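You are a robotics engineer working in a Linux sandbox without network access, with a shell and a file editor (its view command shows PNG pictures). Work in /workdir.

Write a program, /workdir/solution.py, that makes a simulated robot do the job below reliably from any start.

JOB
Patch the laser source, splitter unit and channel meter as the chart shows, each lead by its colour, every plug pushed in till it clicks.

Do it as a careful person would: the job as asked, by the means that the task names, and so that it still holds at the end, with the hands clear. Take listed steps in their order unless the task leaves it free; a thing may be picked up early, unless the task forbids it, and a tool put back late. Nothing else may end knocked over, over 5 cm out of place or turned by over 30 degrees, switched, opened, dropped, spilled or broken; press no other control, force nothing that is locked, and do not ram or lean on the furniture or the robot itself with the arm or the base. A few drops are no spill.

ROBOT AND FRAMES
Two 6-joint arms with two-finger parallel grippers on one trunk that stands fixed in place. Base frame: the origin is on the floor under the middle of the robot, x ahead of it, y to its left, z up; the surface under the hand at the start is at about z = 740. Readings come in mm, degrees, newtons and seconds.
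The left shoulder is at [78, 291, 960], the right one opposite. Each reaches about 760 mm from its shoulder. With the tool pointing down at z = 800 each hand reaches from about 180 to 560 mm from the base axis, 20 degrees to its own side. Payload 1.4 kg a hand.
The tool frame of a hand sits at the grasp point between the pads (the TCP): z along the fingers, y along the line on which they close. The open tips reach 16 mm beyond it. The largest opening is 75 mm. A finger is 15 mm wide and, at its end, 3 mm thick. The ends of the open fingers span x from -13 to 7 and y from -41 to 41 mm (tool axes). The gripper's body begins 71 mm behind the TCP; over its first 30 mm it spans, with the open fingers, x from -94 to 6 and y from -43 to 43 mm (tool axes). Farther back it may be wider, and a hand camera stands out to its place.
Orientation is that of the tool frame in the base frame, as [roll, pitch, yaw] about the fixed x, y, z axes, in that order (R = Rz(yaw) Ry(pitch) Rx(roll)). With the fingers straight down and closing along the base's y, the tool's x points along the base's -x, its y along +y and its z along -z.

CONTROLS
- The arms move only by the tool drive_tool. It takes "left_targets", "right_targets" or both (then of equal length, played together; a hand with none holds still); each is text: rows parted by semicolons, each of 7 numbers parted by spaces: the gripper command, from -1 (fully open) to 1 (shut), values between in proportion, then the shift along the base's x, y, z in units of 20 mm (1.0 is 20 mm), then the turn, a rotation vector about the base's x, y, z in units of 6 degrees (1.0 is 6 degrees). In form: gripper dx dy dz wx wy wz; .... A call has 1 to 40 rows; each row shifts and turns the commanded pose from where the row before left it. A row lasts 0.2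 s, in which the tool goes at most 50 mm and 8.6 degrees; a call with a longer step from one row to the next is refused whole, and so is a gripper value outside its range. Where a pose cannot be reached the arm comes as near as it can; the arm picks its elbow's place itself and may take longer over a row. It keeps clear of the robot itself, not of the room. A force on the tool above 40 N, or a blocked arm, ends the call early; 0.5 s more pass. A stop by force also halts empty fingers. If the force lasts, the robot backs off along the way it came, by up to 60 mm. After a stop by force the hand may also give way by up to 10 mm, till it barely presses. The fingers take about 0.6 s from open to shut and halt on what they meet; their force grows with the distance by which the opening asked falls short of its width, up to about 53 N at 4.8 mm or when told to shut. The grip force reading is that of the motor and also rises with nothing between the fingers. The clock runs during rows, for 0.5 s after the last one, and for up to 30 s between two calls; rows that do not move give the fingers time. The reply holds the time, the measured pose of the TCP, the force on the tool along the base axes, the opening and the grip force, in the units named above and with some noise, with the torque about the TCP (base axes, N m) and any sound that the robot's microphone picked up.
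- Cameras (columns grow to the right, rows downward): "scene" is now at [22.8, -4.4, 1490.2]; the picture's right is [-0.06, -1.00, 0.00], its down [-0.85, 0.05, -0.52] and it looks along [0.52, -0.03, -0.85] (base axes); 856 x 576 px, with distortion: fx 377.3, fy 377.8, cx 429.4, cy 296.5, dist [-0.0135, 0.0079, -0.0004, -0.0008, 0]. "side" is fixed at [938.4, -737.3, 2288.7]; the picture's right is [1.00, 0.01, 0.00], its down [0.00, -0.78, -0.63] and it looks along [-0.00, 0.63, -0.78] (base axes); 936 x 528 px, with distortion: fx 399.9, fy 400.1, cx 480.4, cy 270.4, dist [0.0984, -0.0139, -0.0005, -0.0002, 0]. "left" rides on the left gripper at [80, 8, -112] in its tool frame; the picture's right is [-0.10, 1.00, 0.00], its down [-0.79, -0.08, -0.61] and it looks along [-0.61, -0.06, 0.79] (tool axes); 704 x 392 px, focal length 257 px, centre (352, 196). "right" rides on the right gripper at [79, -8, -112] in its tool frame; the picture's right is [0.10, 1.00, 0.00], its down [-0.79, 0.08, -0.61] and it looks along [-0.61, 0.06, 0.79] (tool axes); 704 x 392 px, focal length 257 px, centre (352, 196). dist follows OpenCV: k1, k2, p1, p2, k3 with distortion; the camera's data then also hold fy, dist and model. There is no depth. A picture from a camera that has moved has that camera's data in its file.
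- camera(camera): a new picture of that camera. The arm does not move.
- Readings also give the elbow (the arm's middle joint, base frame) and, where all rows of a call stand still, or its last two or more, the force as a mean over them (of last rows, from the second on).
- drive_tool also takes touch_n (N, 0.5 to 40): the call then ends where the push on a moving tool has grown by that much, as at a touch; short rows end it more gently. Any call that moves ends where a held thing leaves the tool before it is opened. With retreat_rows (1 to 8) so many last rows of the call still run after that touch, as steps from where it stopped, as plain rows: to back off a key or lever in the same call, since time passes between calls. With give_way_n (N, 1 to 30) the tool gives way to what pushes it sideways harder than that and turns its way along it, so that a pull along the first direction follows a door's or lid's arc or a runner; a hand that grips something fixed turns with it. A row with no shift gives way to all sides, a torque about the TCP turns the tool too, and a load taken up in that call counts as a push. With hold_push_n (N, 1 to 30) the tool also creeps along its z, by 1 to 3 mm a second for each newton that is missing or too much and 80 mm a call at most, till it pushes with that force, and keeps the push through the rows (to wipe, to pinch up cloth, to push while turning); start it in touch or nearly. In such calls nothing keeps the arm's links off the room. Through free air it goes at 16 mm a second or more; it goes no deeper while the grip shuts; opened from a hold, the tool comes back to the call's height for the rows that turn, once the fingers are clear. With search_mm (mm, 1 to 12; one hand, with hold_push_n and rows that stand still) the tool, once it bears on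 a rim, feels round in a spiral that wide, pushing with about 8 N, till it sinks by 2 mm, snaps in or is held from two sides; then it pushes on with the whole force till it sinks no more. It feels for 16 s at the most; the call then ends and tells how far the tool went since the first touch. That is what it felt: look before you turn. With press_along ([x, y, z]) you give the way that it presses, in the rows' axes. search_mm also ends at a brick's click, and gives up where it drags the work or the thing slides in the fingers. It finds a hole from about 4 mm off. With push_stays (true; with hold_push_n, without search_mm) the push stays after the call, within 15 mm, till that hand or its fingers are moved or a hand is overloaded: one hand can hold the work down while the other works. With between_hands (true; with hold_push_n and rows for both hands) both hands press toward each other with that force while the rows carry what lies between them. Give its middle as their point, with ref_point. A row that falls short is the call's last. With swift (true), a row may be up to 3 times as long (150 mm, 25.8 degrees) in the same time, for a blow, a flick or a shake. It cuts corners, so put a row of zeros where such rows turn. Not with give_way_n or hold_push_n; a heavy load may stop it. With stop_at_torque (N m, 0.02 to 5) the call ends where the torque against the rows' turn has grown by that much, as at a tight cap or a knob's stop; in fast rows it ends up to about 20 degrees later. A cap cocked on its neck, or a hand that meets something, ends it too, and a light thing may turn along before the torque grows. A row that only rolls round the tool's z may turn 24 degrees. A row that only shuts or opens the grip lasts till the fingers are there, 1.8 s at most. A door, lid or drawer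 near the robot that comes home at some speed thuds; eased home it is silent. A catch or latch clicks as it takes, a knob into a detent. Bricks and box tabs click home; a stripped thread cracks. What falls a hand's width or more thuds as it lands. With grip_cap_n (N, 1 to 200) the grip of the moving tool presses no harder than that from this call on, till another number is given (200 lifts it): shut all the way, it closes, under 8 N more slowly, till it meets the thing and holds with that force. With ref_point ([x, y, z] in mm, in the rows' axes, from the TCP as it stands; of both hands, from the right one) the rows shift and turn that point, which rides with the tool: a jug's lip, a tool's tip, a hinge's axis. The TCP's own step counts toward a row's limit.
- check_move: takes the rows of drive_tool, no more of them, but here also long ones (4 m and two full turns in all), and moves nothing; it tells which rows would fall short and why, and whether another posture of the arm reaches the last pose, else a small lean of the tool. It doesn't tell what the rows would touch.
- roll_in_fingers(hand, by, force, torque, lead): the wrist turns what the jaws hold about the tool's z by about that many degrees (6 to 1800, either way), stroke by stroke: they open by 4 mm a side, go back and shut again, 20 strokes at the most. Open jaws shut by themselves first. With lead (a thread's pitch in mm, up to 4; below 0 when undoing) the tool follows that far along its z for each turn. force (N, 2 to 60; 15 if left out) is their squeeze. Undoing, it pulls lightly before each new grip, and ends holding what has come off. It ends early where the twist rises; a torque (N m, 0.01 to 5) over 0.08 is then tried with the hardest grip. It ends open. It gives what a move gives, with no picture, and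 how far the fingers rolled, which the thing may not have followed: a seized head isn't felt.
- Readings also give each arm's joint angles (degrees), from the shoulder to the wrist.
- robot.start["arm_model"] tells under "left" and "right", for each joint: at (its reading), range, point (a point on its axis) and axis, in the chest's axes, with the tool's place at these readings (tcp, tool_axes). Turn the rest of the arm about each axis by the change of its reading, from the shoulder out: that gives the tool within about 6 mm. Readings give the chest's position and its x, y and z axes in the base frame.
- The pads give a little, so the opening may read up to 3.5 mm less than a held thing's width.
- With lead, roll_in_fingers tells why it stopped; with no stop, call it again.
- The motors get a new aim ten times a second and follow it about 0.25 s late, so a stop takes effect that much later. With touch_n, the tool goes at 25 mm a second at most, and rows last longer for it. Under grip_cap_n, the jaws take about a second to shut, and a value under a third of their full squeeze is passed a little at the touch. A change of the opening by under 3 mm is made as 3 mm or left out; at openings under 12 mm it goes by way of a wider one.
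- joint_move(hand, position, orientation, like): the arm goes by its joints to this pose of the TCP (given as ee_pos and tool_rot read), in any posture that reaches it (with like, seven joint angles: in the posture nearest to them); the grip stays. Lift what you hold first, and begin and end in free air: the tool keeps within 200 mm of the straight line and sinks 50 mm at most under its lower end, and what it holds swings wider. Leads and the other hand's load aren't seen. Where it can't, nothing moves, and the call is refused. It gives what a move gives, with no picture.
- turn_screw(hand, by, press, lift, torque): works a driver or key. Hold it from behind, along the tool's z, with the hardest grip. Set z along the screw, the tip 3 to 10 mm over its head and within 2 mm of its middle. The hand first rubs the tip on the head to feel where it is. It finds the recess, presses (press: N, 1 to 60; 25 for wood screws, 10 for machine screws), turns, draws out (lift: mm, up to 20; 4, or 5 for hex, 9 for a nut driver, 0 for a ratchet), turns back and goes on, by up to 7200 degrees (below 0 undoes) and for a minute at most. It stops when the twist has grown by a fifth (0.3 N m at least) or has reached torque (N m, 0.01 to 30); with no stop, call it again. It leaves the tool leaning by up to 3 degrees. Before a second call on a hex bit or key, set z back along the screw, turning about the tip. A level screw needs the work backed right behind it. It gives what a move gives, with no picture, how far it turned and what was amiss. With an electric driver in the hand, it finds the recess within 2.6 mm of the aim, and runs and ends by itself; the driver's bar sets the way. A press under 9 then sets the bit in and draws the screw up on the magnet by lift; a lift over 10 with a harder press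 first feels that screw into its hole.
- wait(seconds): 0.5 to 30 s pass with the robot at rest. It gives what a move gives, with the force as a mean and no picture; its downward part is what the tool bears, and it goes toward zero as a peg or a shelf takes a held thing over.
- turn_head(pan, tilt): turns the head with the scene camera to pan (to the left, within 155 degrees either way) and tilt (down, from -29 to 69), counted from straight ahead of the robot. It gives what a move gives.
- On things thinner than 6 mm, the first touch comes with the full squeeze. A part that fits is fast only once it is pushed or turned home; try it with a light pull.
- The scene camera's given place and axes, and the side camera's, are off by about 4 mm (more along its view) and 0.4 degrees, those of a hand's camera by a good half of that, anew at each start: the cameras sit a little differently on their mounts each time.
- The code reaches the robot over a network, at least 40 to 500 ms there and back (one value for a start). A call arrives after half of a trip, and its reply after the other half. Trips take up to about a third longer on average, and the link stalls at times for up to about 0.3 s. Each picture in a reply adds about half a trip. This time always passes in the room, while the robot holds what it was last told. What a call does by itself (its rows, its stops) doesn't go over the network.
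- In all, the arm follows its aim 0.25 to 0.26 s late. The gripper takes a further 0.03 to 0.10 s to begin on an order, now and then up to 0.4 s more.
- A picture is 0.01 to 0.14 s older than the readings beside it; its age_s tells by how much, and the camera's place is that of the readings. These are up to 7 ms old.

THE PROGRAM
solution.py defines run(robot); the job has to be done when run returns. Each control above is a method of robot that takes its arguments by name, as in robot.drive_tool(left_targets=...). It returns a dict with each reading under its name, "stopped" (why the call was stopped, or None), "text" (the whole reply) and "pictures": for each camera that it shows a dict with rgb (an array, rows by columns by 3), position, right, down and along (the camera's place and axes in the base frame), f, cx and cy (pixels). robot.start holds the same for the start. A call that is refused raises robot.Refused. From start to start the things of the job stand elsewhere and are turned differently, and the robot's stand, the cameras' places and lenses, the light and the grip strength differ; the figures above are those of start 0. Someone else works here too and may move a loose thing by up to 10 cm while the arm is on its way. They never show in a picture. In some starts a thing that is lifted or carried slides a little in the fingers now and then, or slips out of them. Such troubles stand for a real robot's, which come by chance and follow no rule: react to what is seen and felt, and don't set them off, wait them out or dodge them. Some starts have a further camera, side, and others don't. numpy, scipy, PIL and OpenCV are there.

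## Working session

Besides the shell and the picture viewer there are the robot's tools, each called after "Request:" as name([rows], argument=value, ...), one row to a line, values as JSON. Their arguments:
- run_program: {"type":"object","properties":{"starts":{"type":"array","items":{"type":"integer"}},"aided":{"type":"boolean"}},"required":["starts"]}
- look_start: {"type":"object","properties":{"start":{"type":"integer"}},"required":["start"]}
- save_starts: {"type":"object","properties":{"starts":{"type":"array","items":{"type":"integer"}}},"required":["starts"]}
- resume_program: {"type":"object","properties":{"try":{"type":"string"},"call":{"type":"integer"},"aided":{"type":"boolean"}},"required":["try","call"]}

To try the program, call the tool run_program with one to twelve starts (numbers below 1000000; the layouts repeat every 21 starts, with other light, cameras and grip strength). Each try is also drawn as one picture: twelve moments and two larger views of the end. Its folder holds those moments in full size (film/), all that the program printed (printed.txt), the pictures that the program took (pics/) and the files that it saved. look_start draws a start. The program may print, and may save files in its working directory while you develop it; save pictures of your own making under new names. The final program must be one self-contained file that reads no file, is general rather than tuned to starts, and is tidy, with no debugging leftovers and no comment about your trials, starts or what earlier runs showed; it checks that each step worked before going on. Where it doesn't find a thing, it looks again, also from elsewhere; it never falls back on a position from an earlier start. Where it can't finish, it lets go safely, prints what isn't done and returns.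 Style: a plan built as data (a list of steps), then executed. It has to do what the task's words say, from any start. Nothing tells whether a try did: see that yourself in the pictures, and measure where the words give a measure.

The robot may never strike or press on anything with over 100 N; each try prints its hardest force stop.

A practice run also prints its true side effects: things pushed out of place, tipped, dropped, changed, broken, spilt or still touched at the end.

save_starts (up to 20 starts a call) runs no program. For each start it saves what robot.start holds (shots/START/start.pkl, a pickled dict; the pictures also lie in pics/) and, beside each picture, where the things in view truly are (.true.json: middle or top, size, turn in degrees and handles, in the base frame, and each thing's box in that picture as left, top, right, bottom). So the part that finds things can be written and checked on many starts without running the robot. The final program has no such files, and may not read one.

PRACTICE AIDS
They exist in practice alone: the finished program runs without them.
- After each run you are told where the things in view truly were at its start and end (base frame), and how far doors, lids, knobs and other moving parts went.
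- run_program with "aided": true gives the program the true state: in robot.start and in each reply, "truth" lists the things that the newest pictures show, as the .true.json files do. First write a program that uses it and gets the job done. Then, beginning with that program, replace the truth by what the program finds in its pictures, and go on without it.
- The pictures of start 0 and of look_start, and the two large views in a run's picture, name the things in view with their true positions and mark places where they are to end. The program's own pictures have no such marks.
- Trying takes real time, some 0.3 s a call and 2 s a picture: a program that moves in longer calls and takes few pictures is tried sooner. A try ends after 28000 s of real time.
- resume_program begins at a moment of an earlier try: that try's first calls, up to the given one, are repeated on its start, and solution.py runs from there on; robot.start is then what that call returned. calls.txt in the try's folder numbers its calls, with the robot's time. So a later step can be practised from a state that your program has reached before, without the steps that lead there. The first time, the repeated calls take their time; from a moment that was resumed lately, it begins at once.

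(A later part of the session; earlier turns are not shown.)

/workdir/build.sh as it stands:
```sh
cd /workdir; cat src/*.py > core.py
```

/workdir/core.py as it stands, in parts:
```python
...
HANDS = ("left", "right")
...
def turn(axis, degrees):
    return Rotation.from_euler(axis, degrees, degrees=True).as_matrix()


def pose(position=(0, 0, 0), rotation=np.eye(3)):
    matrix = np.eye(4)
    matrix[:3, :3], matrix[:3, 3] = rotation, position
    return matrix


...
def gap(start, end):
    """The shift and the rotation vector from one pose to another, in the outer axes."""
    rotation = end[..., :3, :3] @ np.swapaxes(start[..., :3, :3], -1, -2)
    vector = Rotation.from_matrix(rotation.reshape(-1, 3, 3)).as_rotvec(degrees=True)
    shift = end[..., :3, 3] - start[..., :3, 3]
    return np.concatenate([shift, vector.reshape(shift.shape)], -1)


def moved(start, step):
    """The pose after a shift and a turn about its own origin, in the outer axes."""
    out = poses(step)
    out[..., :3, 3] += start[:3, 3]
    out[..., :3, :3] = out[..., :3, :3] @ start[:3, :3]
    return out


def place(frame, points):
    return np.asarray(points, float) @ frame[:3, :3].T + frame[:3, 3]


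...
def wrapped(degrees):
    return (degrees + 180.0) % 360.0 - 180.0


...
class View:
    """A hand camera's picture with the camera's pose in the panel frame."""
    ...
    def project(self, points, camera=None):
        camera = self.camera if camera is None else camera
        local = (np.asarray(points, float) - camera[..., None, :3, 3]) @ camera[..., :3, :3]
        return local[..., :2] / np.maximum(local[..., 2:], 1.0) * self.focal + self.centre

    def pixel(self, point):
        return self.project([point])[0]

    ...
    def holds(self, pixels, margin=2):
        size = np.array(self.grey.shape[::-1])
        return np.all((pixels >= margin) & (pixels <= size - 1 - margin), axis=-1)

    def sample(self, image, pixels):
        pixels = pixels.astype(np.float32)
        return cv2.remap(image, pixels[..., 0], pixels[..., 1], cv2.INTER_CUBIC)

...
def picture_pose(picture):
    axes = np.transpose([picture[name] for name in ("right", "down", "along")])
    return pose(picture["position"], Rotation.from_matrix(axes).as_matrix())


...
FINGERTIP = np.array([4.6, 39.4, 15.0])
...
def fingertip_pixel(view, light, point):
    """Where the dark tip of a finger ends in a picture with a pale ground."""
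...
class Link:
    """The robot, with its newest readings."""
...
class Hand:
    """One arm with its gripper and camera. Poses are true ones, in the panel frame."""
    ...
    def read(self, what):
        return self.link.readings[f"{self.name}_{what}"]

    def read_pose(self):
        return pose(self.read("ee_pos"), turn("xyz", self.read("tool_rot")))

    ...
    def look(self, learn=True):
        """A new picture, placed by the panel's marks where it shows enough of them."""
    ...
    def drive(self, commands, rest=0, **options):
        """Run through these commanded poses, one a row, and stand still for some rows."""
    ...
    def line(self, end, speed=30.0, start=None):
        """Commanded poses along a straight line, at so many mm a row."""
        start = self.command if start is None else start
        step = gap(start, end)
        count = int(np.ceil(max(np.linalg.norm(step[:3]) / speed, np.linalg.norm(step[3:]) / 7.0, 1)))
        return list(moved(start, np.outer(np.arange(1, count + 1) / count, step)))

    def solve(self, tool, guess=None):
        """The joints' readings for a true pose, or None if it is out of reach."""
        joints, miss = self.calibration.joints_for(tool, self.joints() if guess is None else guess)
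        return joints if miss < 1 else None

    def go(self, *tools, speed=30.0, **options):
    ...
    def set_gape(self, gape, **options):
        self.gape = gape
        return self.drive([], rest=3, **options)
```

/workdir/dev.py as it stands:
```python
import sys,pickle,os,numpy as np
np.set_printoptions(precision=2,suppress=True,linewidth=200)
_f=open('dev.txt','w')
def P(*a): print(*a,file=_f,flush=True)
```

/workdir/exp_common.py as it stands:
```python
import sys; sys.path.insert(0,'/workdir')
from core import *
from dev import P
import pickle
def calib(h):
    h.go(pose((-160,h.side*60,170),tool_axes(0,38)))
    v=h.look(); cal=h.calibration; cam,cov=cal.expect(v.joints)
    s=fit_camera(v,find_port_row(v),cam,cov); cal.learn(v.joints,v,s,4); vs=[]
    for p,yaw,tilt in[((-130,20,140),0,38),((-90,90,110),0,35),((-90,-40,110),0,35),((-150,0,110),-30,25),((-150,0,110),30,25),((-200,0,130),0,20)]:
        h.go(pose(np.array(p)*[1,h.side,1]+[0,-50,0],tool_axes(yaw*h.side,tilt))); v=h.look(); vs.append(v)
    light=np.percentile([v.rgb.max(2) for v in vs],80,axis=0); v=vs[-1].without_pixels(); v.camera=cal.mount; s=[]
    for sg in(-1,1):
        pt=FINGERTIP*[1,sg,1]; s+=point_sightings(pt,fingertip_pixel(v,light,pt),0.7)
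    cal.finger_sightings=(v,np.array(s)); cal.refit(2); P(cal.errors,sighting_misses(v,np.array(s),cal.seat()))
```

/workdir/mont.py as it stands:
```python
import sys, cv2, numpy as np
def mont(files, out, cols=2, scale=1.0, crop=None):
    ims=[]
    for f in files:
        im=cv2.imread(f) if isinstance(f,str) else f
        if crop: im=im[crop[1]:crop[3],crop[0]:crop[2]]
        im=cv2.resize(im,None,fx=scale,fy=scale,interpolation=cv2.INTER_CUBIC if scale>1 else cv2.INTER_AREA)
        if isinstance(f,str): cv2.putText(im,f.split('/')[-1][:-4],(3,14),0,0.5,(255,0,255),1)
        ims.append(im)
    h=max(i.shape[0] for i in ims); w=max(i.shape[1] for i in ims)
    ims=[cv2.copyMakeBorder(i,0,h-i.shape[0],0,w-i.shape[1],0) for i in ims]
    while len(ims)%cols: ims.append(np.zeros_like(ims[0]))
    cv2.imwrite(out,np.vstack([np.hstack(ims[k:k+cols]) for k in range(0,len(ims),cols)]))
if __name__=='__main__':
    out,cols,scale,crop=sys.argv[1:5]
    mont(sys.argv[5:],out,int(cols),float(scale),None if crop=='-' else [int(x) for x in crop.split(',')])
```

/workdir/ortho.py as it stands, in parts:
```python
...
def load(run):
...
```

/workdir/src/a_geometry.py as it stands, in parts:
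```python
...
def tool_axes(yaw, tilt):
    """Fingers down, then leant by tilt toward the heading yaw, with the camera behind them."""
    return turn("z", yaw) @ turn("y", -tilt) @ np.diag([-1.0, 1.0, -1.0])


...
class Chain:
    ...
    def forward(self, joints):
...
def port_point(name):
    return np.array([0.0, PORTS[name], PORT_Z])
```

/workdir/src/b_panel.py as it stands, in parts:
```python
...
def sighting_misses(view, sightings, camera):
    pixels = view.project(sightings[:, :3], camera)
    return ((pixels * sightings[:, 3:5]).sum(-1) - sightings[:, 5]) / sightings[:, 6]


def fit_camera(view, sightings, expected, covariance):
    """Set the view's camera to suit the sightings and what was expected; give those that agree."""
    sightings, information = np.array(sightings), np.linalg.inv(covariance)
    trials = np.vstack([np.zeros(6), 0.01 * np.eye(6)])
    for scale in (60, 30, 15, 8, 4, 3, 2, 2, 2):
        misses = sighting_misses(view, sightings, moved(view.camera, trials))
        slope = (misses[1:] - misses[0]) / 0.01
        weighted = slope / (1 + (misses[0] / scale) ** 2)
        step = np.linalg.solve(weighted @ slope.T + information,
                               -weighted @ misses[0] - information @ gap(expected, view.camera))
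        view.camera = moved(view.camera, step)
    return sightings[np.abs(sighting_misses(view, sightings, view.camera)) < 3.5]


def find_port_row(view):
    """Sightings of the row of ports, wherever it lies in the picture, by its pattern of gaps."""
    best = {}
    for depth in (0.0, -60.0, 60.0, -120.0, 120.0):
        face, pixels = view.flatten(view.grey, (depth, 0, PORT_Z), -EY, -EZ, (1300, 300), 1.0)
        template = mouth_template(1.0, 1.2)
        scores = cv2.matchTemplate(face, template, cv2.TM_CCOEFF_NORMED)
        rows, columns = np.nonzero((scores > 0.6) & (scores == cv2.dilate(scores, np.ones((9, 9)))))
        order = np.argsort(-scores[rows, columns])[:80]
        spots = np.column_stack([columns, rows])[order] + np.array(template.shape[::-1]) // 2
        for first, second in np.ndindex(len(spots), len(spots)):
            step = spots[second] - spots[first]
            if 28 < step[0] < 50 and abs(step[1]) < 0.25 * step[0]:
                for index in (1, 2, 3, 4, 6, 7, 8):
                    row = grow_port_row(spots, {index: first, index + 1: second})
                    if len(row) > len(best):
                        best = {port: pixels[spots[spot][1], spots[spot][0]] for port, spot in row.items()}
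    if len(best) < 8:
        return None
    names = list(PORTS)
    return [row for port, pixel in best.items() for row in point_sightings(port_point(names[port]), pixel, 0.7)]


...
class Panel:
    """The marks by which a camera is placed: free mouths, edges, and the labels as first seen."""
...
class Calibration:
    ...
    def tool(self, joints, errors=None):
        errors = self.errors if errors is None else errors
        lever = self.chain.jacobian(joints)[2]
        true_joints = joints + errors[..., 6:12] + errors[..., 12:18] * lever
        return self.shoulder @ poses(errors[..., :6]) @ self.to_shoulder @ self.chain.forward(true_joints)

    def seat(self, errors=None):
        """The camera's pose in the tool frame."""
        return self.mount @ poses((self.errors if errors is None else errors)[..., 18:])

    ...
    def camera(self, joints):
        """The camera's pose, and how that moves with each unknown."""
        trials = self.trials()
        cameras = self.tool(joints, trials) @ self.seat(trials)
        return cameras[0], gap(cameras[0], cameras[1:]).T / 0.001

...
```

View /workdir/v/a.png

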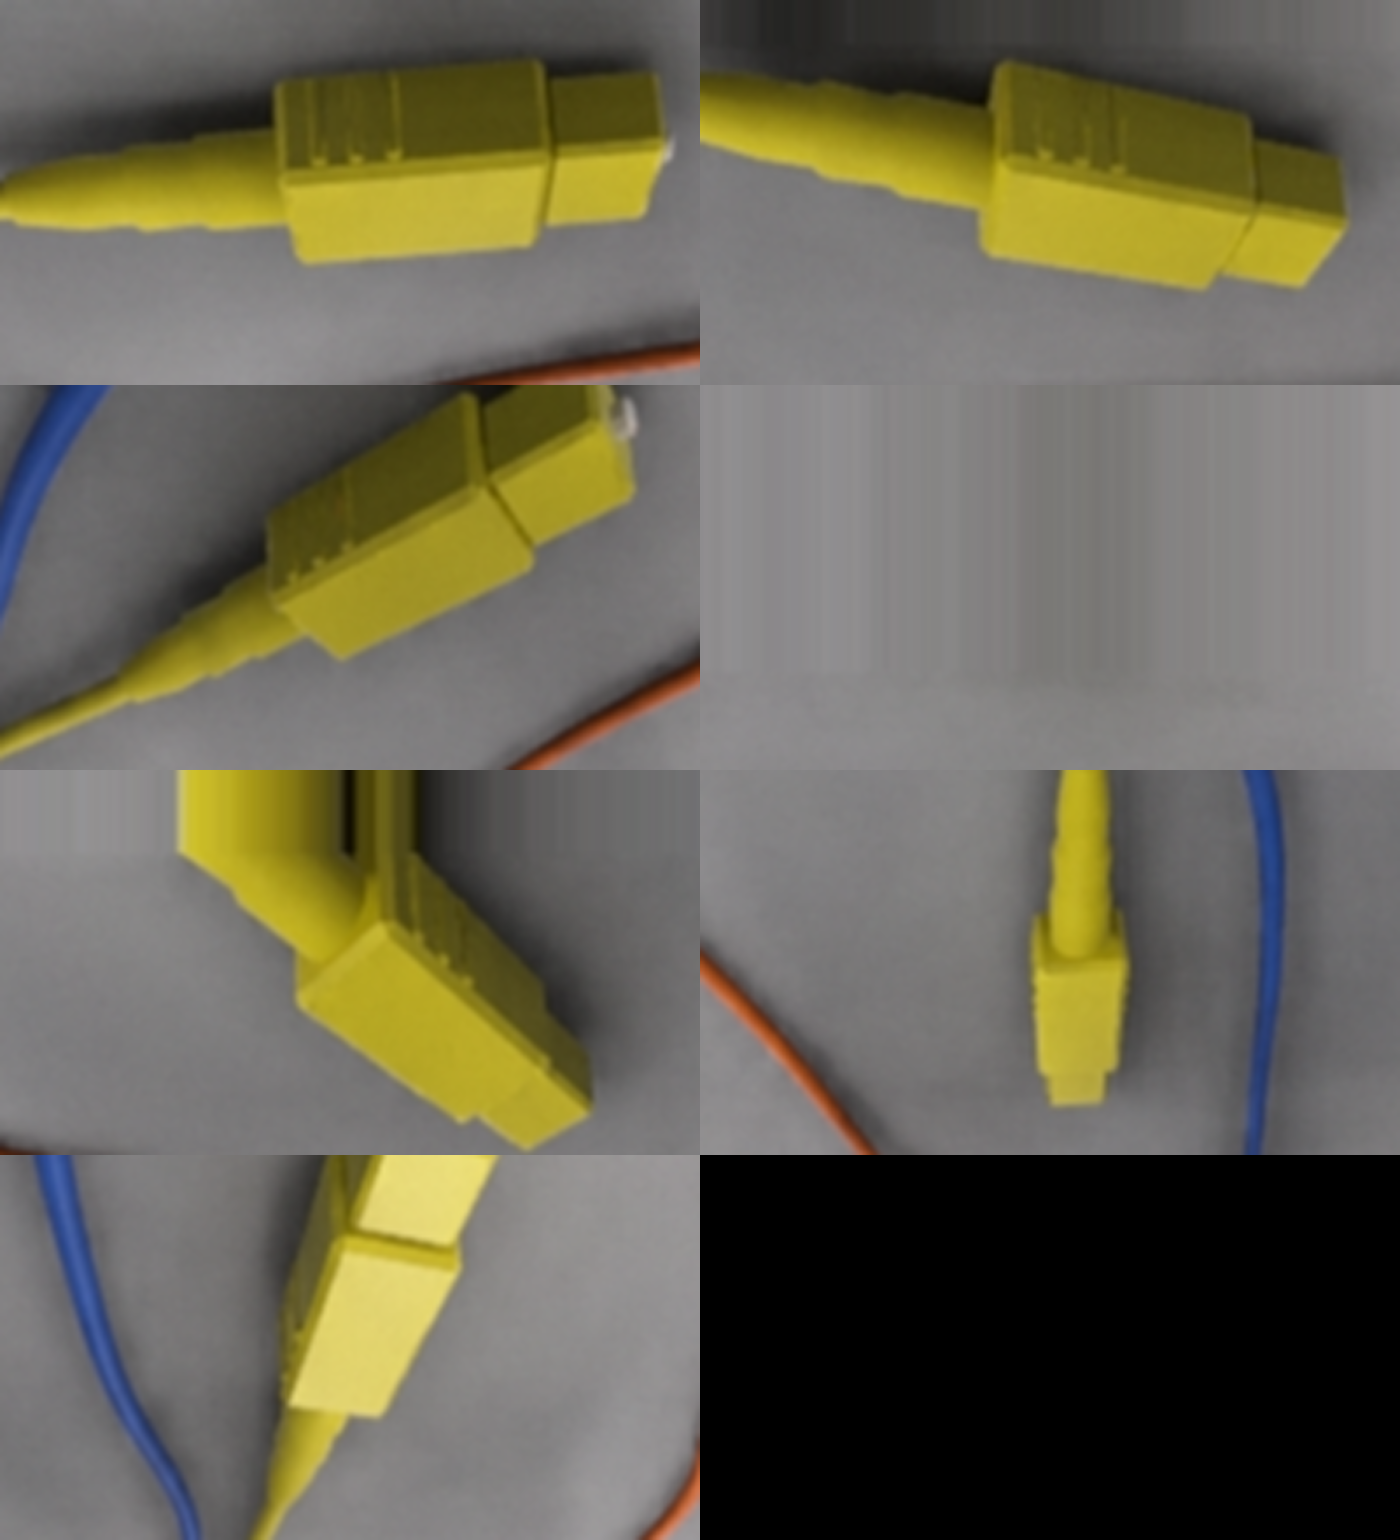

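```bash
cd /workdir; cat > src/bb_plug.py <<'E'


# ---------------------------------------------------------------- a plug in a picture

HUES = {"red": 2.0, "orange": 21.0, "yellow": 56.0, "green": 143.0, "blue": -138.0}


def block(front, back, width, height, chamfer):
    """The corners of a bar with cut edges."""
    ring = [(y * (width / 2 - cut), z * (height / 2 - chamfer + cut))
            for y in (-1, 1) for z in (-1, 1) for cut in (0, chamfer)]
    ends = [(y * (width / 2 - chamfer), z * (height / 2 - chamfer)) for y in (-1, 1) for z in (-1, 1)]
    return np.array([(x, *spot) for x in (front - chamfer, back + chamfer) for spot in ring]
                    + [(x, *spot) for x in (front, back) for spot in ends])


def cone(front, back, front_radius, back_radius):
    angles = np.arange(16) * np.pi / 8
    return np.array([(x, radius * np.cos(angle), radius * np.sin(angle))
                     for x, radius in ((front, front_radius), (back, back_radius)) for angle in angles])


# The plug's frame: the origin in the middle of the nose's end, x forward, z up as it lies.
PLUG_PARTS = [block(0, -9, 9, 7.5, 0.3), block(-9, -31, 11, 10, 0.6), cone(-31, -55, 3.8, 2.2)]


def tints(rgb, white):
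    """For each lead colour, how strongly each pixel shows it."""
    red, green, blue = np.moveaxis(rgb * (white.mean() / white), -1, 0)
    chroma = np.dstack([red - (green + blue) / 2, 0.866 * (green - blue)]).astype(np.float32)
    smooth = cv2.GaussianBlur(chroma, (0, 0), 0.8)
    hue = np.degrees(np.arctan2(smooth[..., 1], smooth[..., 0]))
    offs = np.array([np.abs(wrapped(hue - own)) for own in HUES.values()])
    return {colour: np.maximum(chroma @ np.float32([np.cos(np.radians(own)), np.sin(np.radians(own))]), 0)
            * (off <= np.minimum(offs.min(0), 22)) for (colour, own), off in zip(HUES.items(), offs)}


def outline(view, plug, parts=None):
    """Points of the plug that make its outline in this view, and the outward way at each."""
    parts = PLUG_PARTS if parts is None else parts
    corners = [view.project(place(plug, part)).astype(np.float32) for part in parts]
    hulls = [cv2.convexHull(pixels, returnPoints=False)[:, 0] for pixels in corners]
    points, normals = [], []
    for index, (part, pixels, hull) in enumerate(zip(parts, corners, hulls)):
        others = [corners[other][hulls[other]] for other in range(len(parts)) if other != index]
        for first, second in zip(hull, np.roll(hull, -1)):
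            way = pixels[second] - pixels[first]
            count = min(int(np.linalg.norm(way) / 2), 12)
            for share in (np.arange(count) + 0.5) / max(count, 1):
                normal = np.array([way[1], -way[0]]) / np.linalg.norm(way)
                beyond = tuple(map(float, pixels[first] + share * way + normal))
                point = part[first] + share * (part[second] - part[first])
                if point[0] > -54 and all(cv2.pointPolygonTest(other, beyond, True) < -1 for other in others):
                    points.append(point)
                    normals.append(normal)
    return np.reshape(points, (-1, 3)), np.reshape(normals, (-1, 2))


def outline_sightings(view, tint, plug, radius, parts=None):
    """Sightings of the plug's outline within so many pixels of where it should be."""
    points, normals = outline(view, plug, parts)
    starts = view.project(place(plug, points))
    offsets = np.arange(-radius - 1.5, radius + 1.6, 0.5)
    pixels = starts[:, None] + offsets[:, None] * normals[:, None]
    shown = view.holds(pixels).all(1)
    if not shown.any():
        return np.zeros((0, 7)), 0
    found = []
    for point, normal, start, profile in zip(points[shown], normals[shown], starts[shown],
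                                             view.sample(tint, pixels[shown])):
        inside, outside = profile[:-6], profile[6:]
        level = (inside + outside) / 2
        crossings = np.nonzero((inside > 12) & (outside < 0.35 * inside)
                               & (profile[3:-3] >= level) & (profile[4:-2] < level))[0]
        if len(crossings):
            at = crossings[np.argmin(np.abs(offsets[crossings + 3]))]
            offset = offsets[at + 3] + 0.5 * (profile[at + 3] - level[at]) / (profile[at + 3] - profile[at + 4])
            found.append([*point, *normal, normal @ start + offset, 0.5 if point[0] > -31.5 else 1.0])
    return np.reshape(found, (-1, 7)), shown.sum()
E
sh build.sh; cat > t_dims.py <<'E'
import pickle
from core import *
from mont import mont
from scipy.optimize import least_squares
np.set_printoptions(precision=2,suppress=True,linewidth=200)
views,c=pickle.load(open('runs/007_start0/views.pkl','rb'))
V=[views[i] for i in (0,1,2,4,5,6)]
white=np.median(views[5].rgb[20:140,150:550].reshape(-1,3),0); print(white)
T=[tints(v.rgb,white)['yellow'] for v in V]
def parts(d): return [block(0,-d[0],d[1],d[2],0.3),block(-d[0],-d[3],d[4],d[5],d[8]),cone(-d[3],-55,d[6],d[7])]
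d0=np.array([9,9,7.5,31,11,10,3.8,2.2,0.6])
P0=pose(c+turn('z',89)@[28,0,0],turn('z',89))
def sd(px,poly):
    h=cv2.convexHull(poly.astype(np.float32),returnPoints=False)[:,0]; p=poly[h]; w=np.roll(p,-1,0)-p; n=np.c_[w[:,1],-w[:,0]]/np.linalg.norm(w,axis=1,keepdims=True).clip(1e-9)
    return ((px[:,None]-p)*n).sum(-1).max(1)
x=np.r_[d0,np.zeros(6*len(V)+3)]
for it,r in enumerate((8,5,3,2,2,2)):
    E=[]
    for i,(v,t) in enumerate(zip(V,T)):
        pl=moved(moved(P0,[x[9],x[10],0,0,0,x[11]]),x[12+6*i:18+6*i]); s,n=outline_sightings(v,t,pl,r,parts(x[:9]))
        px=v.project(place(pl,s[:,:3])); E.append(px+s[:,3:5]*(s[:,5]-(px*s[:,3:5]).sum(1))[:,None])
    def res(x):
        o=[x[12:]/np.tile([.5,.5,.5,.15,.15,.15],len(V))*0.6,(x[:9]-d0)*0.1]
        for i,v in enumerate(V):
            pl=moved(moved(P0,[x[9],x[10],0,0,0,x[11]]),x[12+6*i:18+6*i])
            o.append(np.min([sd(E[i],v.project(place(pl,p))) for p in parts(x[:9])],0))
        return np.concatenate(o)
    f=least_squares(res,x,loss='soft_l1',f_scale=.3,diff_step=None,x_scale=1.0,max_nfev=15); x=f.x; print(x[:12],np.std(f.fun),[len(e) for e in E])
print(x[12:].reshape(-1,6))
ims=[]
for i,v in enumerate(V):
    pl=moved(moved(P0,[x[9],x[10],0,0,0,x[11]]),x[12+6*i:18+6*i])
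    u=np.round(v.pixel(c)).astype(int); im=cv2.resize(cv2.getRectSubPix(v.rgb.astype(np.uint8),(201,111),tuple(map(float,u)))[:,:,::-1],None,fx=3,fy=3,interpolation=cv2.INTER_CUBIC)
    for p in v.project(place(pl,outline(v,pl,parts(x[:9]))[0])): cv2.circle(im,tuple(np.round((p-u+[100,55])*3+1).astype(int)),1,(255,0,255),-1)
    ims.append(im)
mont(ims,'v/a.png',2,1)
E
python3 t_dims.py
```

```text
[122. 120. 120.]
[ 9.13  8.36  7.14 30.74 10.91  9.92  3.67  2.07  0.89 -1.58 -1.56 -0.03] 0.3965627191155085 [76, 73, 64, 67, 49, 72]
[ 9.17  8.42  7.08 30.64 10.95  9.77  3.73  1.96  0.85 -1.91 -1.79  0.  ] 0.296373087934629 [103, 99, 79, 73, 76, 82]
[ 9.21  8.46  7.07 30.67 10.97  9.76  3.76  1.94  0.82 -1.91 -1.78  0.04] 0.3167604718034167 [105, 105, 84, 74, 76, 83]
[ 9.18  8.46  7.09 30.66 10.96  9.76  3.75  1.95  0.81 -1.91 -1.82  0.04] 0.32454265298024393 [105, 106, 83, 74, 76, 84]
[ 9.2   8.46  7.08 30.67 10.96  9.74  3.77  1.94  0.8  -1.89 -1.81  0.04] 0.33132392074284245 [104, 106, 84, 73, 76, 83]
[ 9.21  8.45  7.09 30.66 10.97  9.74  3.74  1.95  0.81 -1.92 -1.78  0.04] 0.3271301133970119 [104, 106, 84, 74, 76, 83]
[[-0.4  -0.74  0.04 -0.03  0.01  0.01]
 [ 0.38 -1.   -0.49  0.02  0.   -0.06]
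 [ 0.38 -0.2   0.23 -0.03  0.01  0.09]
 [-0.33  0.8  -0.    0.04  0.01 -0.18]
 [-1.61  0.29  0.3  -0.   -0.01  0.01]
 [ 0.95  0.38  0.38  0.04  0.03  0.04]]
```

View /workdir/v/a.png

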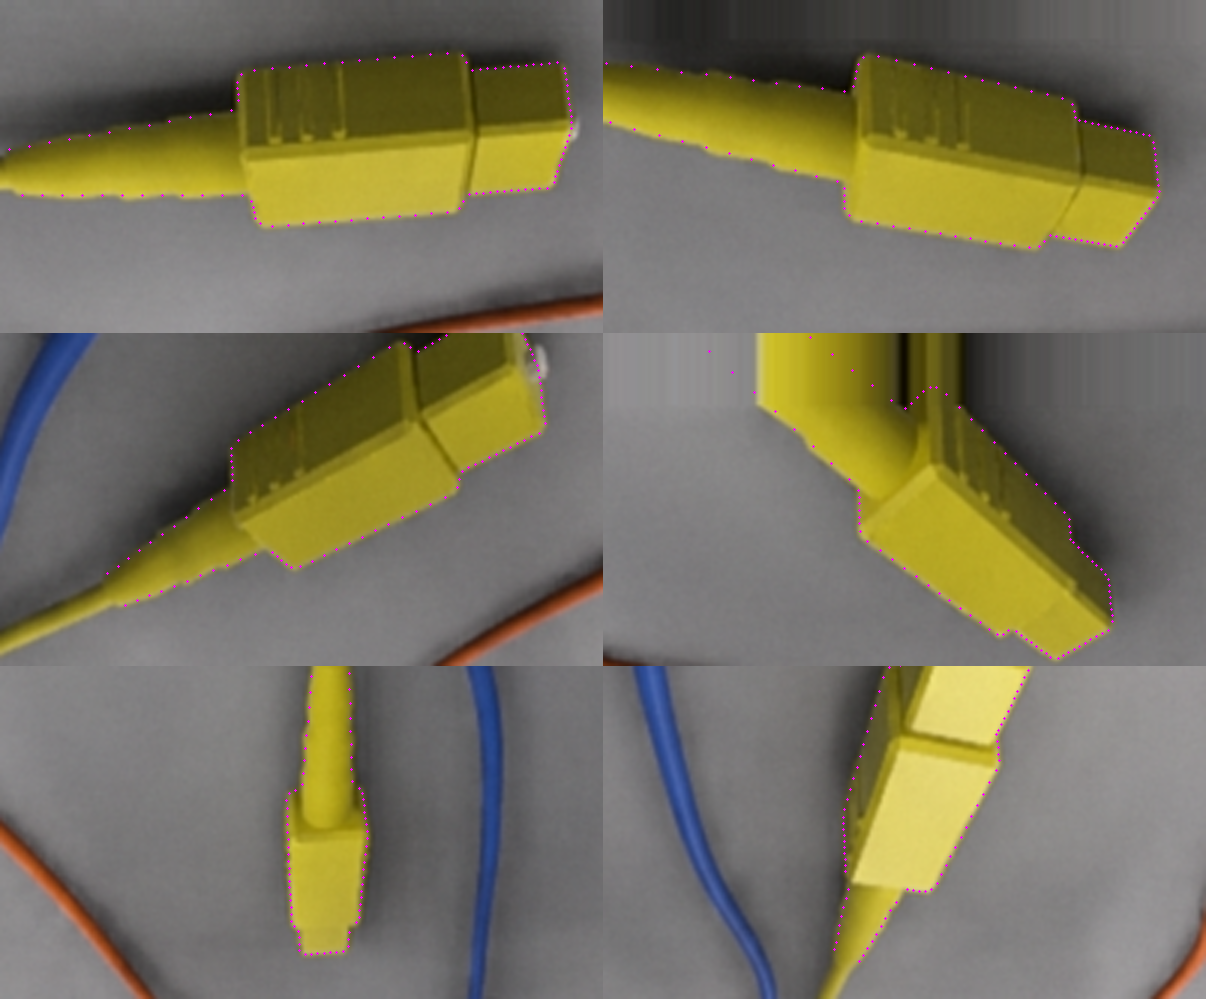

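```bash
cd /workdir; sed -i 's/^PLUG_PARTS = .*/PLUG_PARTS = [block(0, -9.2, 8.5, 7.1, 0.3), block(-9.2, -30.8, 11, 9.8, 0.8), cone(-30.8, -55, 3.75, 1.95)]/' src/bb_plug.py
cat > t_f2.py <<'E'
import cv2,numpy as np
from mont import mont
fs=[f'runs/007_start0/pics/{n}_left.png' for n in ('003','006','008','010','012','015','017')]
I=[cv2.imread(f) for f in fs]
light=np.percentile([i.max(2) for i in I[1:]],80,axis=0).astype(np.uint8)
mont([i[100:280,150:550] for i in I]+[np.dstack([light]*3)[100:280,150:550]],'v/a.png',2,1.6)
E
python3 t_f2.py; cat t_fing.py
```

```text
import pickle
from core import *
np.set_printoptions(precision=2,suppress=True,linewidth=200)
def fingertip(view, light, point):
    column,row=np.round(view.pixel(point)).astype(int)
    window=light[row-12:row+20,column-14:column+15]
    dark,pale=np.percentile(window[-6:],20),np.median(window[:4])
    cover=np.clip((0.85*pale+0.15*dark-window)/(0.7*(pale-dark)),0,1)
    n,lab=cv2.connectedComponents((cover>0.5).astype(np.uint8)); k=np.argmax(np.bincount(lab[-3:].ravel())[1:])+1
    cover*=cv2.dilate((lab==k).astype(np.uint8),np.ones((3,3)))
    area=np.cumsum(cover.sum(1)); top=np.interp(10,area,np.arange(len(area))+0.5)
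    share=np.clip(top-np.arange(len(area))+0.5+1,0,1)[:,None]*cover
    return np.array([column-14+share.sum(0)@np.arange(29)/share.sum(),row-12+top])
for h in HANDS:
    out=[]
    for i in range(21):
        s=pickle.load(open(f'shots/{i}/start.pkl','rb')); T=pose(s[h+'_ee_pos'],turn('xyz',s[h+'_tool_rot']))
        M=np.linalg.inv(T)@picture_pose(s['pictures'][h]); v=View(s['pictures'][h],M); r=[]
        for sg in(-1,1):
            P=np.array([4.6,sg*39.4,15.]); r+=list(fingertip(v,v.rgb.max(2),P)-v.pixel(P))
        out.append(np.r_[r,M[:3,3]])
    out=np.array(out); print(h,np.median(out,0),out.std(0))
```

View /workdir/v/a.png

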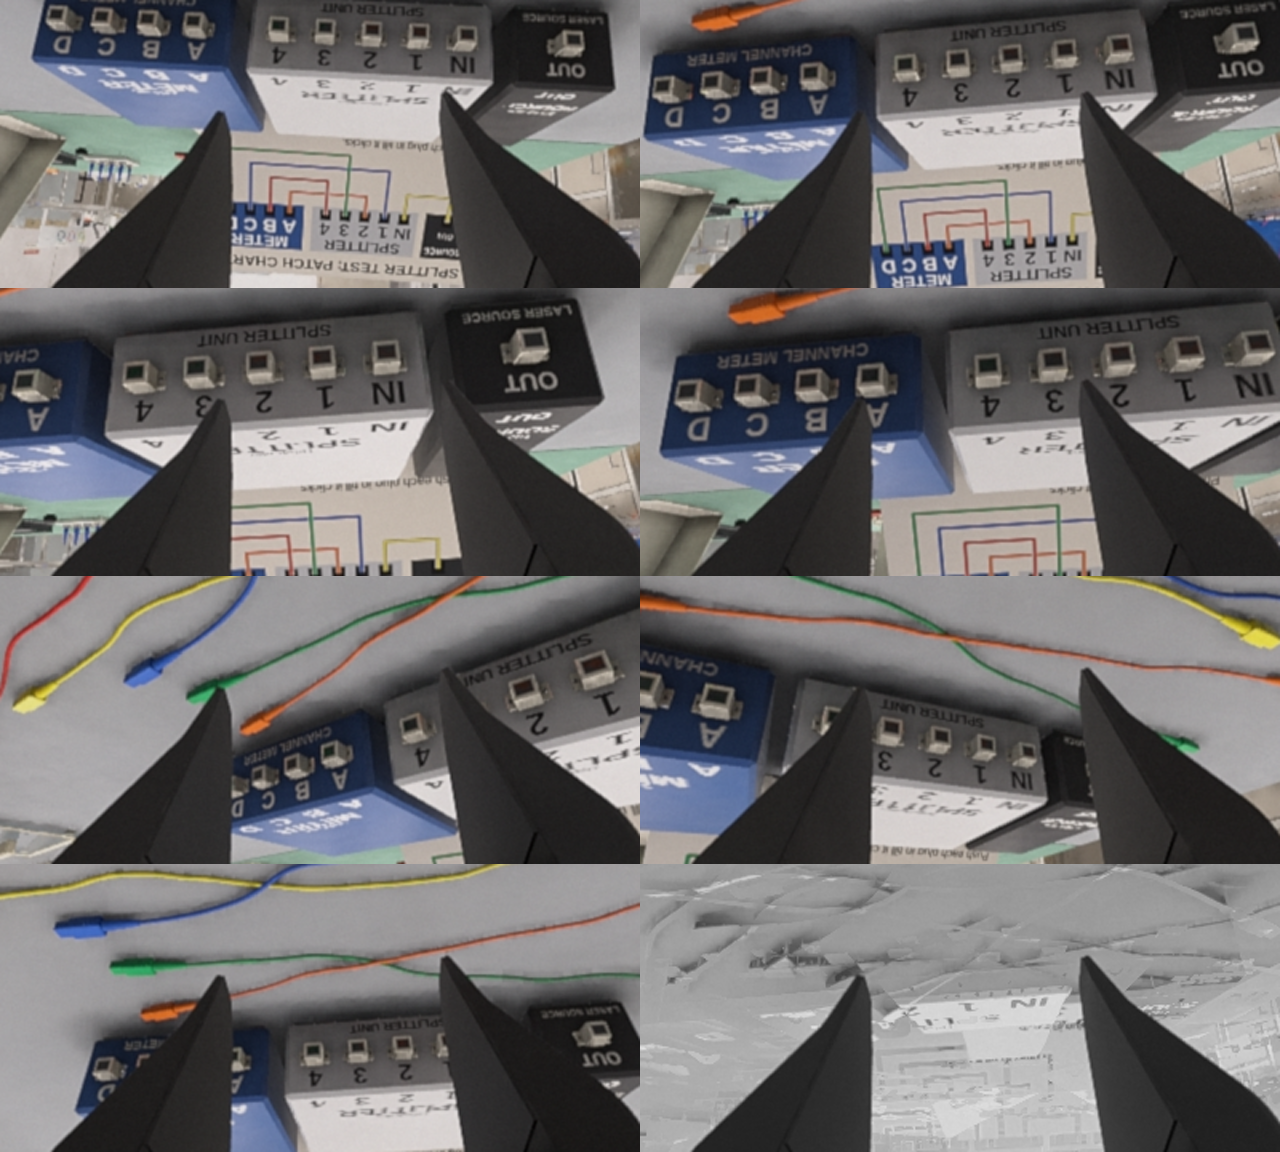

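```bash
cd /workdir; sh build.sh; cat runs/006_start0/dev.txt | head -20; cat > t_f2.py <<'E'
import cv2,numpy as np,pickle
from core import *
np.set_printoptions(precision=2,suppress=True,linewidth=200)
fs=[f'runs/007_start0/pics/{n}_left.png' for n in ('003','006','008','010','012','015','017')]
I=[cv2.imread(f) for f in fs]
light=np.percentile([i.max(2) for i in I[1:]],80,axis=0)
h='left';s=pickle.load(open(f'shots/0/start.pkl','rb')); T=pose(s[h+'_ee_pos'],turn('xyz',s[h+'_tool_rot']))
M=np.linalg.inv(T)@picture_pose(s['pictures'][h]); v=View(s['pictures'][h],M)
for sg in(-1,1):
    P=FINGERTIP*[1,sg,1]; print(v.pixel(P),fingertip_pixel(v,light,P),fingertip_pixel(v,v.rgb.max(2),P))
print(M)
E
python3 t_f2.py; python3 t_fing.py
```

```text
True [-23.05 -75.55  -5.08  -0.21   0.12   0.58  -0.02  -0.19  -0.38  -3.65  -0.97   4.28   0.     0.     0.     0.    -0.     0.    -0.13  -0.21   0.18  -0.05   0.    -0.05]
True [-23.73 -73.73  -4.72   0.18  -0.14   0.6   -0.02   0.14  -0.82  -3.53  -1.3    4.63   0.     0.     0.     0.    -0.01  -0.    -0.02  -0.15   0.05  -0.06   0.02  -0.04]
True [-25.26 -75.18  -4.28   0.23  -0.26   0.94  -0.03   0.32  -0.73  -3.82  -1.56   4.41   0.    -0.01   0.     0.    -0.01   0.     0.01   0.52   0.21  -0.09   0.01  -0.04]
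True [-26.14 -70.85  -3.62   0.3   -0.36   0.78  -0.03   0.17  -0.56  -3.83  -1.49   4.64   0.    -0.     0.     0.02  -0.    -0.    -3.52   0.29   2.45   0.05  -0.07   0.02]
True [-25.54 -69.8   -4.16   0.33  -0.37   0.72  -0.03   0.17  -0.42  -4.    -1.45   4.75   0.    -0.    -0.01  -0.01  -0.01  -0.    -4.36   1.67   2.22   0.05  -0.12   0.02]
True [-24.56 -69.66  -4.05   0.34  -0.4    0.62  -0.02   0.13  -0.26  -4.08  -1.44   4.87   0.    -0.01  -0.01  -0.01  -0.02  -0.    -4.11   1.96   2.05   0.02  -0.11   0.02]
fing [ 2.8  -8.14 -0.08 -7.73]
[-24.19 -70.08   0.62   0.31  -0.47   0.53  -0.02   0.19   0.01  -4.46  -1.42   5.     0.    -0.01  -0.02  -0.06  -0.04  -0.    -3.62  -1.1    3.7    0.08  -0.1    0.08] [ 0.44 -0.37 -0.22 -0.13]
go q-qc [ 0.2   0.01 -0.24  0.15  0.38  0.63] tool [ 0.68 -1.15  1.09  0.01 -0.25  0.51]
go q-qc [ 0.01  0.02  0.48 -0.25  0.21  0.32] tool [-1.72  1.11 -2.13  0.14  0.14  0.36]
  dither 0.85 q-qc [-0.07  0.29  0.1  -0.25 -0.04 -0.05] tool [-0.12  0.51 -2.23  0.05  0.15  0.01]
go q-qc [-0.15 -0.2  -0.02  0.27 -0.   -0.04] tool [-0.13  1.23  1.17  0.04  0.05  0.11]
  dither 0.9 q-qc [-0.19  0.26 -0.03 -0.23 -0.15 -0.18] tool [ 0.87  0.73 -1.43 -0.05  0.06 -0.03]
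go q-qc [ 0.05  0.53 -0.41 -0.37  0.03  0.01] tool [ 2.61 -1.49 -1.21 -0.09 -0.24 -0.03]
  dither 0.7 q-qc [-0.08  0.15  0.34 -0.35  0.02 -0.14] tool [-0.79  1.11 -2.31  0.14  0.14 -0.04]
    int [ 0.54 -0.33  5.38 -0.16 -0.44 -0.16]
    int [ 0.27  0.61  1.89 -0.16 -0.44 -0.06]
    int [-1.26 -0.16 -2.12  0.2   0.42 -0.22]
    int [ 0.36  0.2  -1.23 -0.01  0.25  0.08]
    int [ 0.17  0.4  -1.24 -0.01  0.25  0.18]
[281.94 169.18] [281.84 164.98] [286.81 171.37]
[419.63 157.6 ] [428.65 158.98] [428.63 158.99]
[[  -0.1    -0.79   -0.61   79.22]
 [   1.     -0.08   -0.06    8.35]
 [   0.     -0.61    0.79 -112.02]
 [   0.      0.      0.      1.  ]]
left [   0.95   -1.2     1.22   -1.16   79.3     7.49 -112.17] [3.92 3.   3.62 3.04 0.63 0.64 0.22]
right [   0.37    0.11    0.94    0.53   79.42   -7.79 -111.82] [1.91 3.04 2.56 2.57 0.34 0.35 0.13]
```

```bash
cd /workdir; python3 - <<'E'
import re
p='src/b_panel.py'; s=open(p).read()
old=s[s.index('def fit_camera('):s.index('def find_port_row(')]
new='''def fit_pose(misses_at, start, expected, covariance, scales):
    """The pose that best suits some sightings and what was expected; stray sightings count little."""
    information = np.linalg.inv(covariance)
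    trials = np.vstack([np.zeros(6), 0.01 * np.eye(6)])
    for scale in scales:
        misses = misses_at(moved(start, trials))
        slope = (misses[1:] - misses[0]) / 0.01
        weighted = slope / (1 + (misses[0] / scale) ** 2)
        start = moved(start, np.linalg.solve(weighted @ slope.T + information,
                                             -weighted @ misses[0] - information @ gap(expected, start)))
    return start


def fit_camera(view, sightings, expected, covariance):
    """Set the view's camera to suit the sightings and what was expected; give those that agree."""
    sightings = np.array(sightings)
    view.camera = fit_pose(lambda cameras: sighting_misses(view, sightings, cameras), view.camera,
                           expected, covariance, (60, 30, 15, 8, 4, 3, 2, 2, 2))
    return sightings[np.abs(sighting_misses(view, sightings, view.camera)) < 3.5]


'''
open(p,'w').write(s.replace(old,new))
E
cat >> src/bb_plug.py <<'E'


def fit_plug(view, tint, expected, spreads, radii=(6, 3, 2)):
    """The plug's pose near the expected one, and the share of its outline that shows there.

    The spreads are those of shifts along, and turns about, the plug's own axes.
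    """
    axes = np.kron(np.eye(2), expected[:3, :3])
    covariance = axes @ np.diag(np.square(spreads)) @ axes.T
    plug, share = expected, 0.0
    for radius in radii:
        sightings, sought = outline_sightings(view, tint, plug, radius)
        if len(sightings) < 6:
            return plug, 0.0

        def misses_at(plugs):
            return sighting_misses(view, sightings, np.linalg.inv(plugs) @ view.camera)

        plug = fit_pose(misses_at, plug, expected, covariance, (2.0 * radius, radius, 1.5))
        share = np.sum(np.abs(misses_at(plug)) < 1.6) / sought
    return plug, share
E
sh build.sh
python3 - <<'E'
p='/workdir/exp_common.py'; s=open(p).read()
s=s.replace("light=np.percentile([v.rgb.max(2) for v in vs],80,axis=0);","lights=[v.rgb.max(2) for v in vs]; lights+=[np.max(lights,0)]*3; h.white=np.median(vs[-1].rgb[40:140,200:500].reshape(-1,3),0);")
s=s.replace("fingertip_pixel(v,light,pt)","np.median([q for q in (fingertip_pixel(v,l,pt) for l in lights) if q is not None],0)")
s+='''
def save(link,*objs,name='state.pkl'):
    r=link.robot; link.robot=None; rd=link.readings; link.readings={k:v for k,v in rd.items() if k!='pictures'}
    pickle.dump((link,)+objs,open(name,'wb')); link.robot=r; link.readings=rd
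def load(robot,name):
    o=pickle.load(open(name,'rb')); o[0].robot=robot; o[0].readings.update(robot.start); return o
def settle(h,T,tol=0.6,n=6):
    for i in range(n):
        e=gap(h.tool(),T); P('   settle',e)
        if np.abs(e[:3]).max()<tol: break
        h.drive([moved(h.command,0.6*gap(h.read_pose(),h.chain.forward(h.solve(T))))])
def truth(r,name):
    return [(t['centre'],t.get('yaw'),t.get('tilt')) for t in r.get('truth',{}).get('things',[]) if t['name']==name] if isinstance(r.get('truth'),dict) else [(t['centre'],t.get('yaw'),t.get('tilt')) for t in r.get('truth',[]) if t['name']==name]
def aim(h,camera,target,row=90):
    d=np.array(target,float)-camera; yaw=np.degrees(np.arctan2(d[1],d[0])); el=np.degrees(np.arctan2(np.hypot(*d[:2]),-d[2]))
    R=tool_axes(yaw,el-37.7+np.degrees(np.arctan((196-row)/257)))
    return pose(camera-R@h.calibration.seat()[:3,3],R)
'''
open(p,'w').write(s)
E
cat > solution.py <<'E'
import sys; sys.path.insert(0,'/workdir')
from exp_common import *
def run(robot):
    link=Link(robot); panel=Panel(); L,R=[Hand(link,n,panel) for n in HANDS]
    L.go(pose((-250,400,240),tool_axes(0,0))); calib(R)
    R.go(pose((-250,-400,240),tool_axes(0,0)))
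    calib(L); h=L; O=np.array([505.3,74.5,740])
    plug=pose(np.array([360,231,745.])-O+turn('z',89)@[27,0,0],turn('z',89))
    G=pose((-24,0,9),tool_axes(0,30))
    h.gape=24; h.go(moved(plug@G,[0,0,80,0,0,0])); h.go(moved(plug@G,[0,0,25,0,0,0]))
    v=h.look(); plug,sh=fit_plug(v,tints(v.rgb,h.white)['yellow'],plug,[5,5,.3,.5,.5,8]); P(plug[:3,3],sh)
    h.go(moved(plug@G,[0,0,10,0,0,0])); settle(h,moved(plug@G,[0,0,10,0,0,0]),1.0)
    r=h.drive(h.line(moved(h.command,[0,0,-18,0,0,0]),3),touch_n=6); P(r['text'],h.tool()[:3,3])
    v=h.look(); plug,sh=fit_plug(v,tints(v.rgb,h.white)['yellow'],plug,[5,5,.3,.5,.5,8]); P(plug[:3,3],sh,np.linalg.inv(plug)@h.tool())
    r=h.set_gape(0); P(r['text'])
    v=h.look(); plug,sh=fit_plug(v,tints(v.rgb,h.white)['yellow'],plug,[5,5,.3,.5,.5,8]); G=np.linalg.inv(plug)@v.camera@np.linalg.inv(h.calibration.seat()); P(plug[:3,3],sh,G)
    h.go(moved(h.tool(),[0,0,50,0,0,0]))
    at=pose(port_point('2')+[-25,0,0])
    h.go(moved(at@G,[-60,30,20,0,0,0]),at@G); settle(h,at@G)
    v=h.look(); e=v.camera@np.linalg.inv(h.calibration.seat())@np.linalg.inv(G); p2,sh=fit_plug(v,tints(v.rgb,h.white)['yellow'],e,[3,.5,3,1,8,1]); P(v.placed,e[:3,3],gap(e,p2),sh, truth(link.readings,'yellow test plug'))
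    R.go(aim(R,np.array([-110,-200,110.]),at[:3,3]+[-10,0,0])); w=R.look(); p3,sh=fit_plug(w,tints(w.rgb,R.white)['yellow'],e,[3,.5,3,1,8,1]); P(w.placed,gap(e,p3),sh)
    save(link,L,R,G,v,w,e)
E
```

```text
(no output)
```

Request:
run_program(starts=[0], aided=true)

```text
start 0: the program ran to its end; ended at 52 s after 47 calls; force stops 0; side effects: ps yellow lead a is still touched; picture: runs/008_start0/film.png
truly, at the start (base frame, mm): red test lead middle [316.0, -101.0, 742.0]; red test plug middle [286.0, 126.0, 745.0], turned 7.0 degrees; red test plug middle [345.0, -327.0, 745.0], turned -173.0 degrees; yellow test lead middle [359.0, 3.0, 742.0]; yellow test plug middle [360.0, 231.0, 745.0], turned -1.0 degrees; yellow test plug middle [350.0, -225.0, 745.0], turned 179.0 degrees; blue test lead middle [351.0, 94.0, 743.0]; blue test plug middle [324.0, 320.0, 745.0], turned 7.0 degrees; blue test plug middle [381.0, -130.0, 745.0], turned -180.0 degrees; green test lead middle [462.0, 110.0, 742.0]; green test plug middle [499.0, 335.0, 745.0], turned -9.0 degrees; green test plug middle [425.0, -115.0, 745.0], turned 176.0 degrees; orange test lead middle [435.0, 103.0, 743.0]; orange test plug middle [386.0, 327.0, 745.0], turned 12.0 degrees; orange test plug middle [482.0, -121.0, 745.0], turned -170.0 degrees
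truly, at the end (base frame, mm): red test lead middle [316.0, -101.0, 742.0]; red test plug middle [286.0, 126.0, 745.0], turned 7.0 degrees; red test plug middle [345.0, -327.0, 745.0], turned -173.0 degrees; yellow test lead middle [366.0, -11.0, 750.0]; yellow test plug middle [455.0, 74.0, 780.0], turned -90.0 degrees; yellow test plug middle [350.0, -223.0, 745.0], turned 178.0 degrees; blue test lead middle [350.0, 94.0, 743.0]; blue test plug middle [324.0, 320.0, 745.0], turned 7.0 degrees; blue test plug middle [381.0, -130.0, 745.0], turned -179.0 degrees; green test lead middle [462.0, 110.0, 742.0]; green test plug middle [499.0, 335.0, 745.0], turned -9.0 degrees; green test plug middle [425.0, -115.0, 745.0], turned 176.0 degrees; orange test lead middle [435.0, 103.0, 743.0]; orange test plug middle [386.0, 327.0, 745.0], turned 12.0 degrees; orange test plug middle [482.0, -121.0, 745.0], turned -170.0 degrees; patch chart middle [841.0, 68.0, 873.0], turned -92.0 degrees
```

```bash
cd /workdir; cat runs/008_start0/dev.txt; ls runs/008_start0/pics/*.png | tail -6; tail -3 runs/008_start0/calls.txt | cut -c1-150; python3 mont.py v/a.png 2 1 - $(ls runs/008_start0/pics/*.png | tail -5)
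```

```text
[ -8.83 -78.47   0.7   -0.21  -0.79  -0.15  -0.01   0.38   0.85  -1.78  -1.34  -0.44   0.    -0.01  -0.01  -0.     0.02   0.    -0.88  -1.55  -0.02   0.08   0.02  -0.03] [-0.37 -0.05  0.01 -0.  ]
[-22.95 -69.89   1.35   0.24  -0.46   0.32  -0.01   0.1    0.41  -4.75  -1.26   5.08   0.    -0.    -0.02  -0.06  -0.03  -0.    -3.76  -0.96   3.77   0.14  -0.06   0.09] [ 0.14 -0.42 -0.08 -0.16]
[-146.03  182.81    4.96] 0.9838709677419355
   settle [ 0.83 -1.61 -3.28 -0.07  0.06 -0.31]
   settle [ 1.45 -0.76 -0.7  -0.12 -0.19 -0.06]
   settle [ 0.06  0.04  0.72 -0.21 -0.17 -0.07]
time: 40.7
left_ee_pos: [359.5, 235.1, 758.0]
left_tool_rot: [171.9, 31.7, -100.1]
left_ft_force: [2.9, -1.2, 1.4]
left_moment: [0.03, 0.04, 0.0]
left_opening: 24.0
left_finger_force: 0.1
left_joint angles: [20.5, 36.6, 0.0, 112.5, 46.3, 119.1, 106.7]
left_elbow: [226.0, 238.0, 1172.0]
right_ee_pos: [255.3, -325.1, 983.1]
right_tool_rot: [-178.6, -1.1, 179.6]
right_ft_force: [1.1, 0.7, -0.2]
right_moment: [0.03, 0.01, -0.01]
right_opening: 75.0
right_finger_force: 0.0
right_joint angles: [-5.0, -6.0, 0.0, 109.8, 77.2, 91.5, -4.5]
right_elbow: [53.0, -298.9, 1223.1]
left joints allow a turn about the tool's z of: [230.0, -10.0]
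chest position: [-0.2, 0.2, 959.8]
chest axes: [[1.0, 0.0, 0.0], [0.0, 1.0, 0.0], [0.0, 0.0, 1.0]]
head pan, tilt: [-3.7, 58.6]
stopped in row 6 (left hand): the force on the tool changed by as much as was asked; the commanded pose now lies on the row's line, as far along as the tool got [-144.17  158.47   15.32]
[-145.9   181.64    4.76] 0.9482758620689655 [[ -0.86  -0.     0.51 -23.19]
 [ -0.     1.    -0.    -2.12]
 [ -0.51  -0.    -0.86  10.45]
 [  0.     0.     0.     1.  ]]
time: 42.2
left_ee_pos: [358.6, 235.1, 758.2]
left_tool_rot: [171.7, 31.7, -100.2]
left_ft_force: [0.8, -1.7, 0.9]
left_mean force: [0.53, -0.02, 1.21]
left_moment: [-0.04, 0.0, 0.0]
left_opening: 10.2
left_finger_force: 53.3
left_joint angles: [20.6, 36.6, 0.0, 112.5, 46.5, 119.1, 106.8]
left_elbow: [226.0, 238.0, 1172.0]
right_ee_pos: [255.3, -325.1, 983.1]
right_tool_rot: [-178.6, -1.1, 179.6]
right_ft_force: [0.4, 0.8, 0.0]
right_mean force: [0.08, -0.01, 0.06]
right_moment: [-0.01, -0.03, 0.03]
right_opening: 75.0
right_finger_force: 0.1
right_joint angles: [-5.0, -6.0, 0.0, 109.8, 77.2, 91.5, -4.6]
right_elbow: [53.0, -298.9, 1223.1]
left joints allow a turn about the tool's z of: [230.0, -10.0]
chest position: [-0.2, 0.2, 959.8]
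chest axes: [[1.0, 0.0, 0.0], [0.0, 1.0, 0.0], [0.0, 0.0, 1.0]]
head pan, tilt: [-3.7, 58.6]
[-144.56  181.99    4.69] 0.9298245614035088 [[ -0.86  -0.     0.51 -23.61]
 [ -0.     1.    -0.     0.15]
 [ -0.51  -0.    -0.86  10.61]
 [  0.     0.     0.     1.  ]]
   settle [ 2.46  0.6   0.61 -0.02 -0.25  0.08]
   settle [ 0.45  0.76 -0.27  0.08 -0.05  0.13]
   settle [ 0.35  0.45  0.12  0.07 -0.05  0.13]
True [-26.52  -1.51  39.58] [-1.79  0.23  1.02  0.13 -0.37  0.17] 0.8245614035087719 [([455.0, 74.0, 780.0], -90.0, 91), ([350.0, -223.0, 745.0], 178.0, 90)]
True [ 2.97 -0.12 -1.02  0.26 -0.82 -0.2 ] 0.7903225806451613
runs/008_start0/pics/035_left.png
runs/008_start0/pics/039_left.png
runs/008_start0/pics/045_left.png
runs/008_start0/pics/047_left.png
runs/008_start0/pics/053_left.png
runs/008_start0/pics/056_right.png
45 48.8 s camera
46 52.3 s drive_tool
47 52.4 s camera
```

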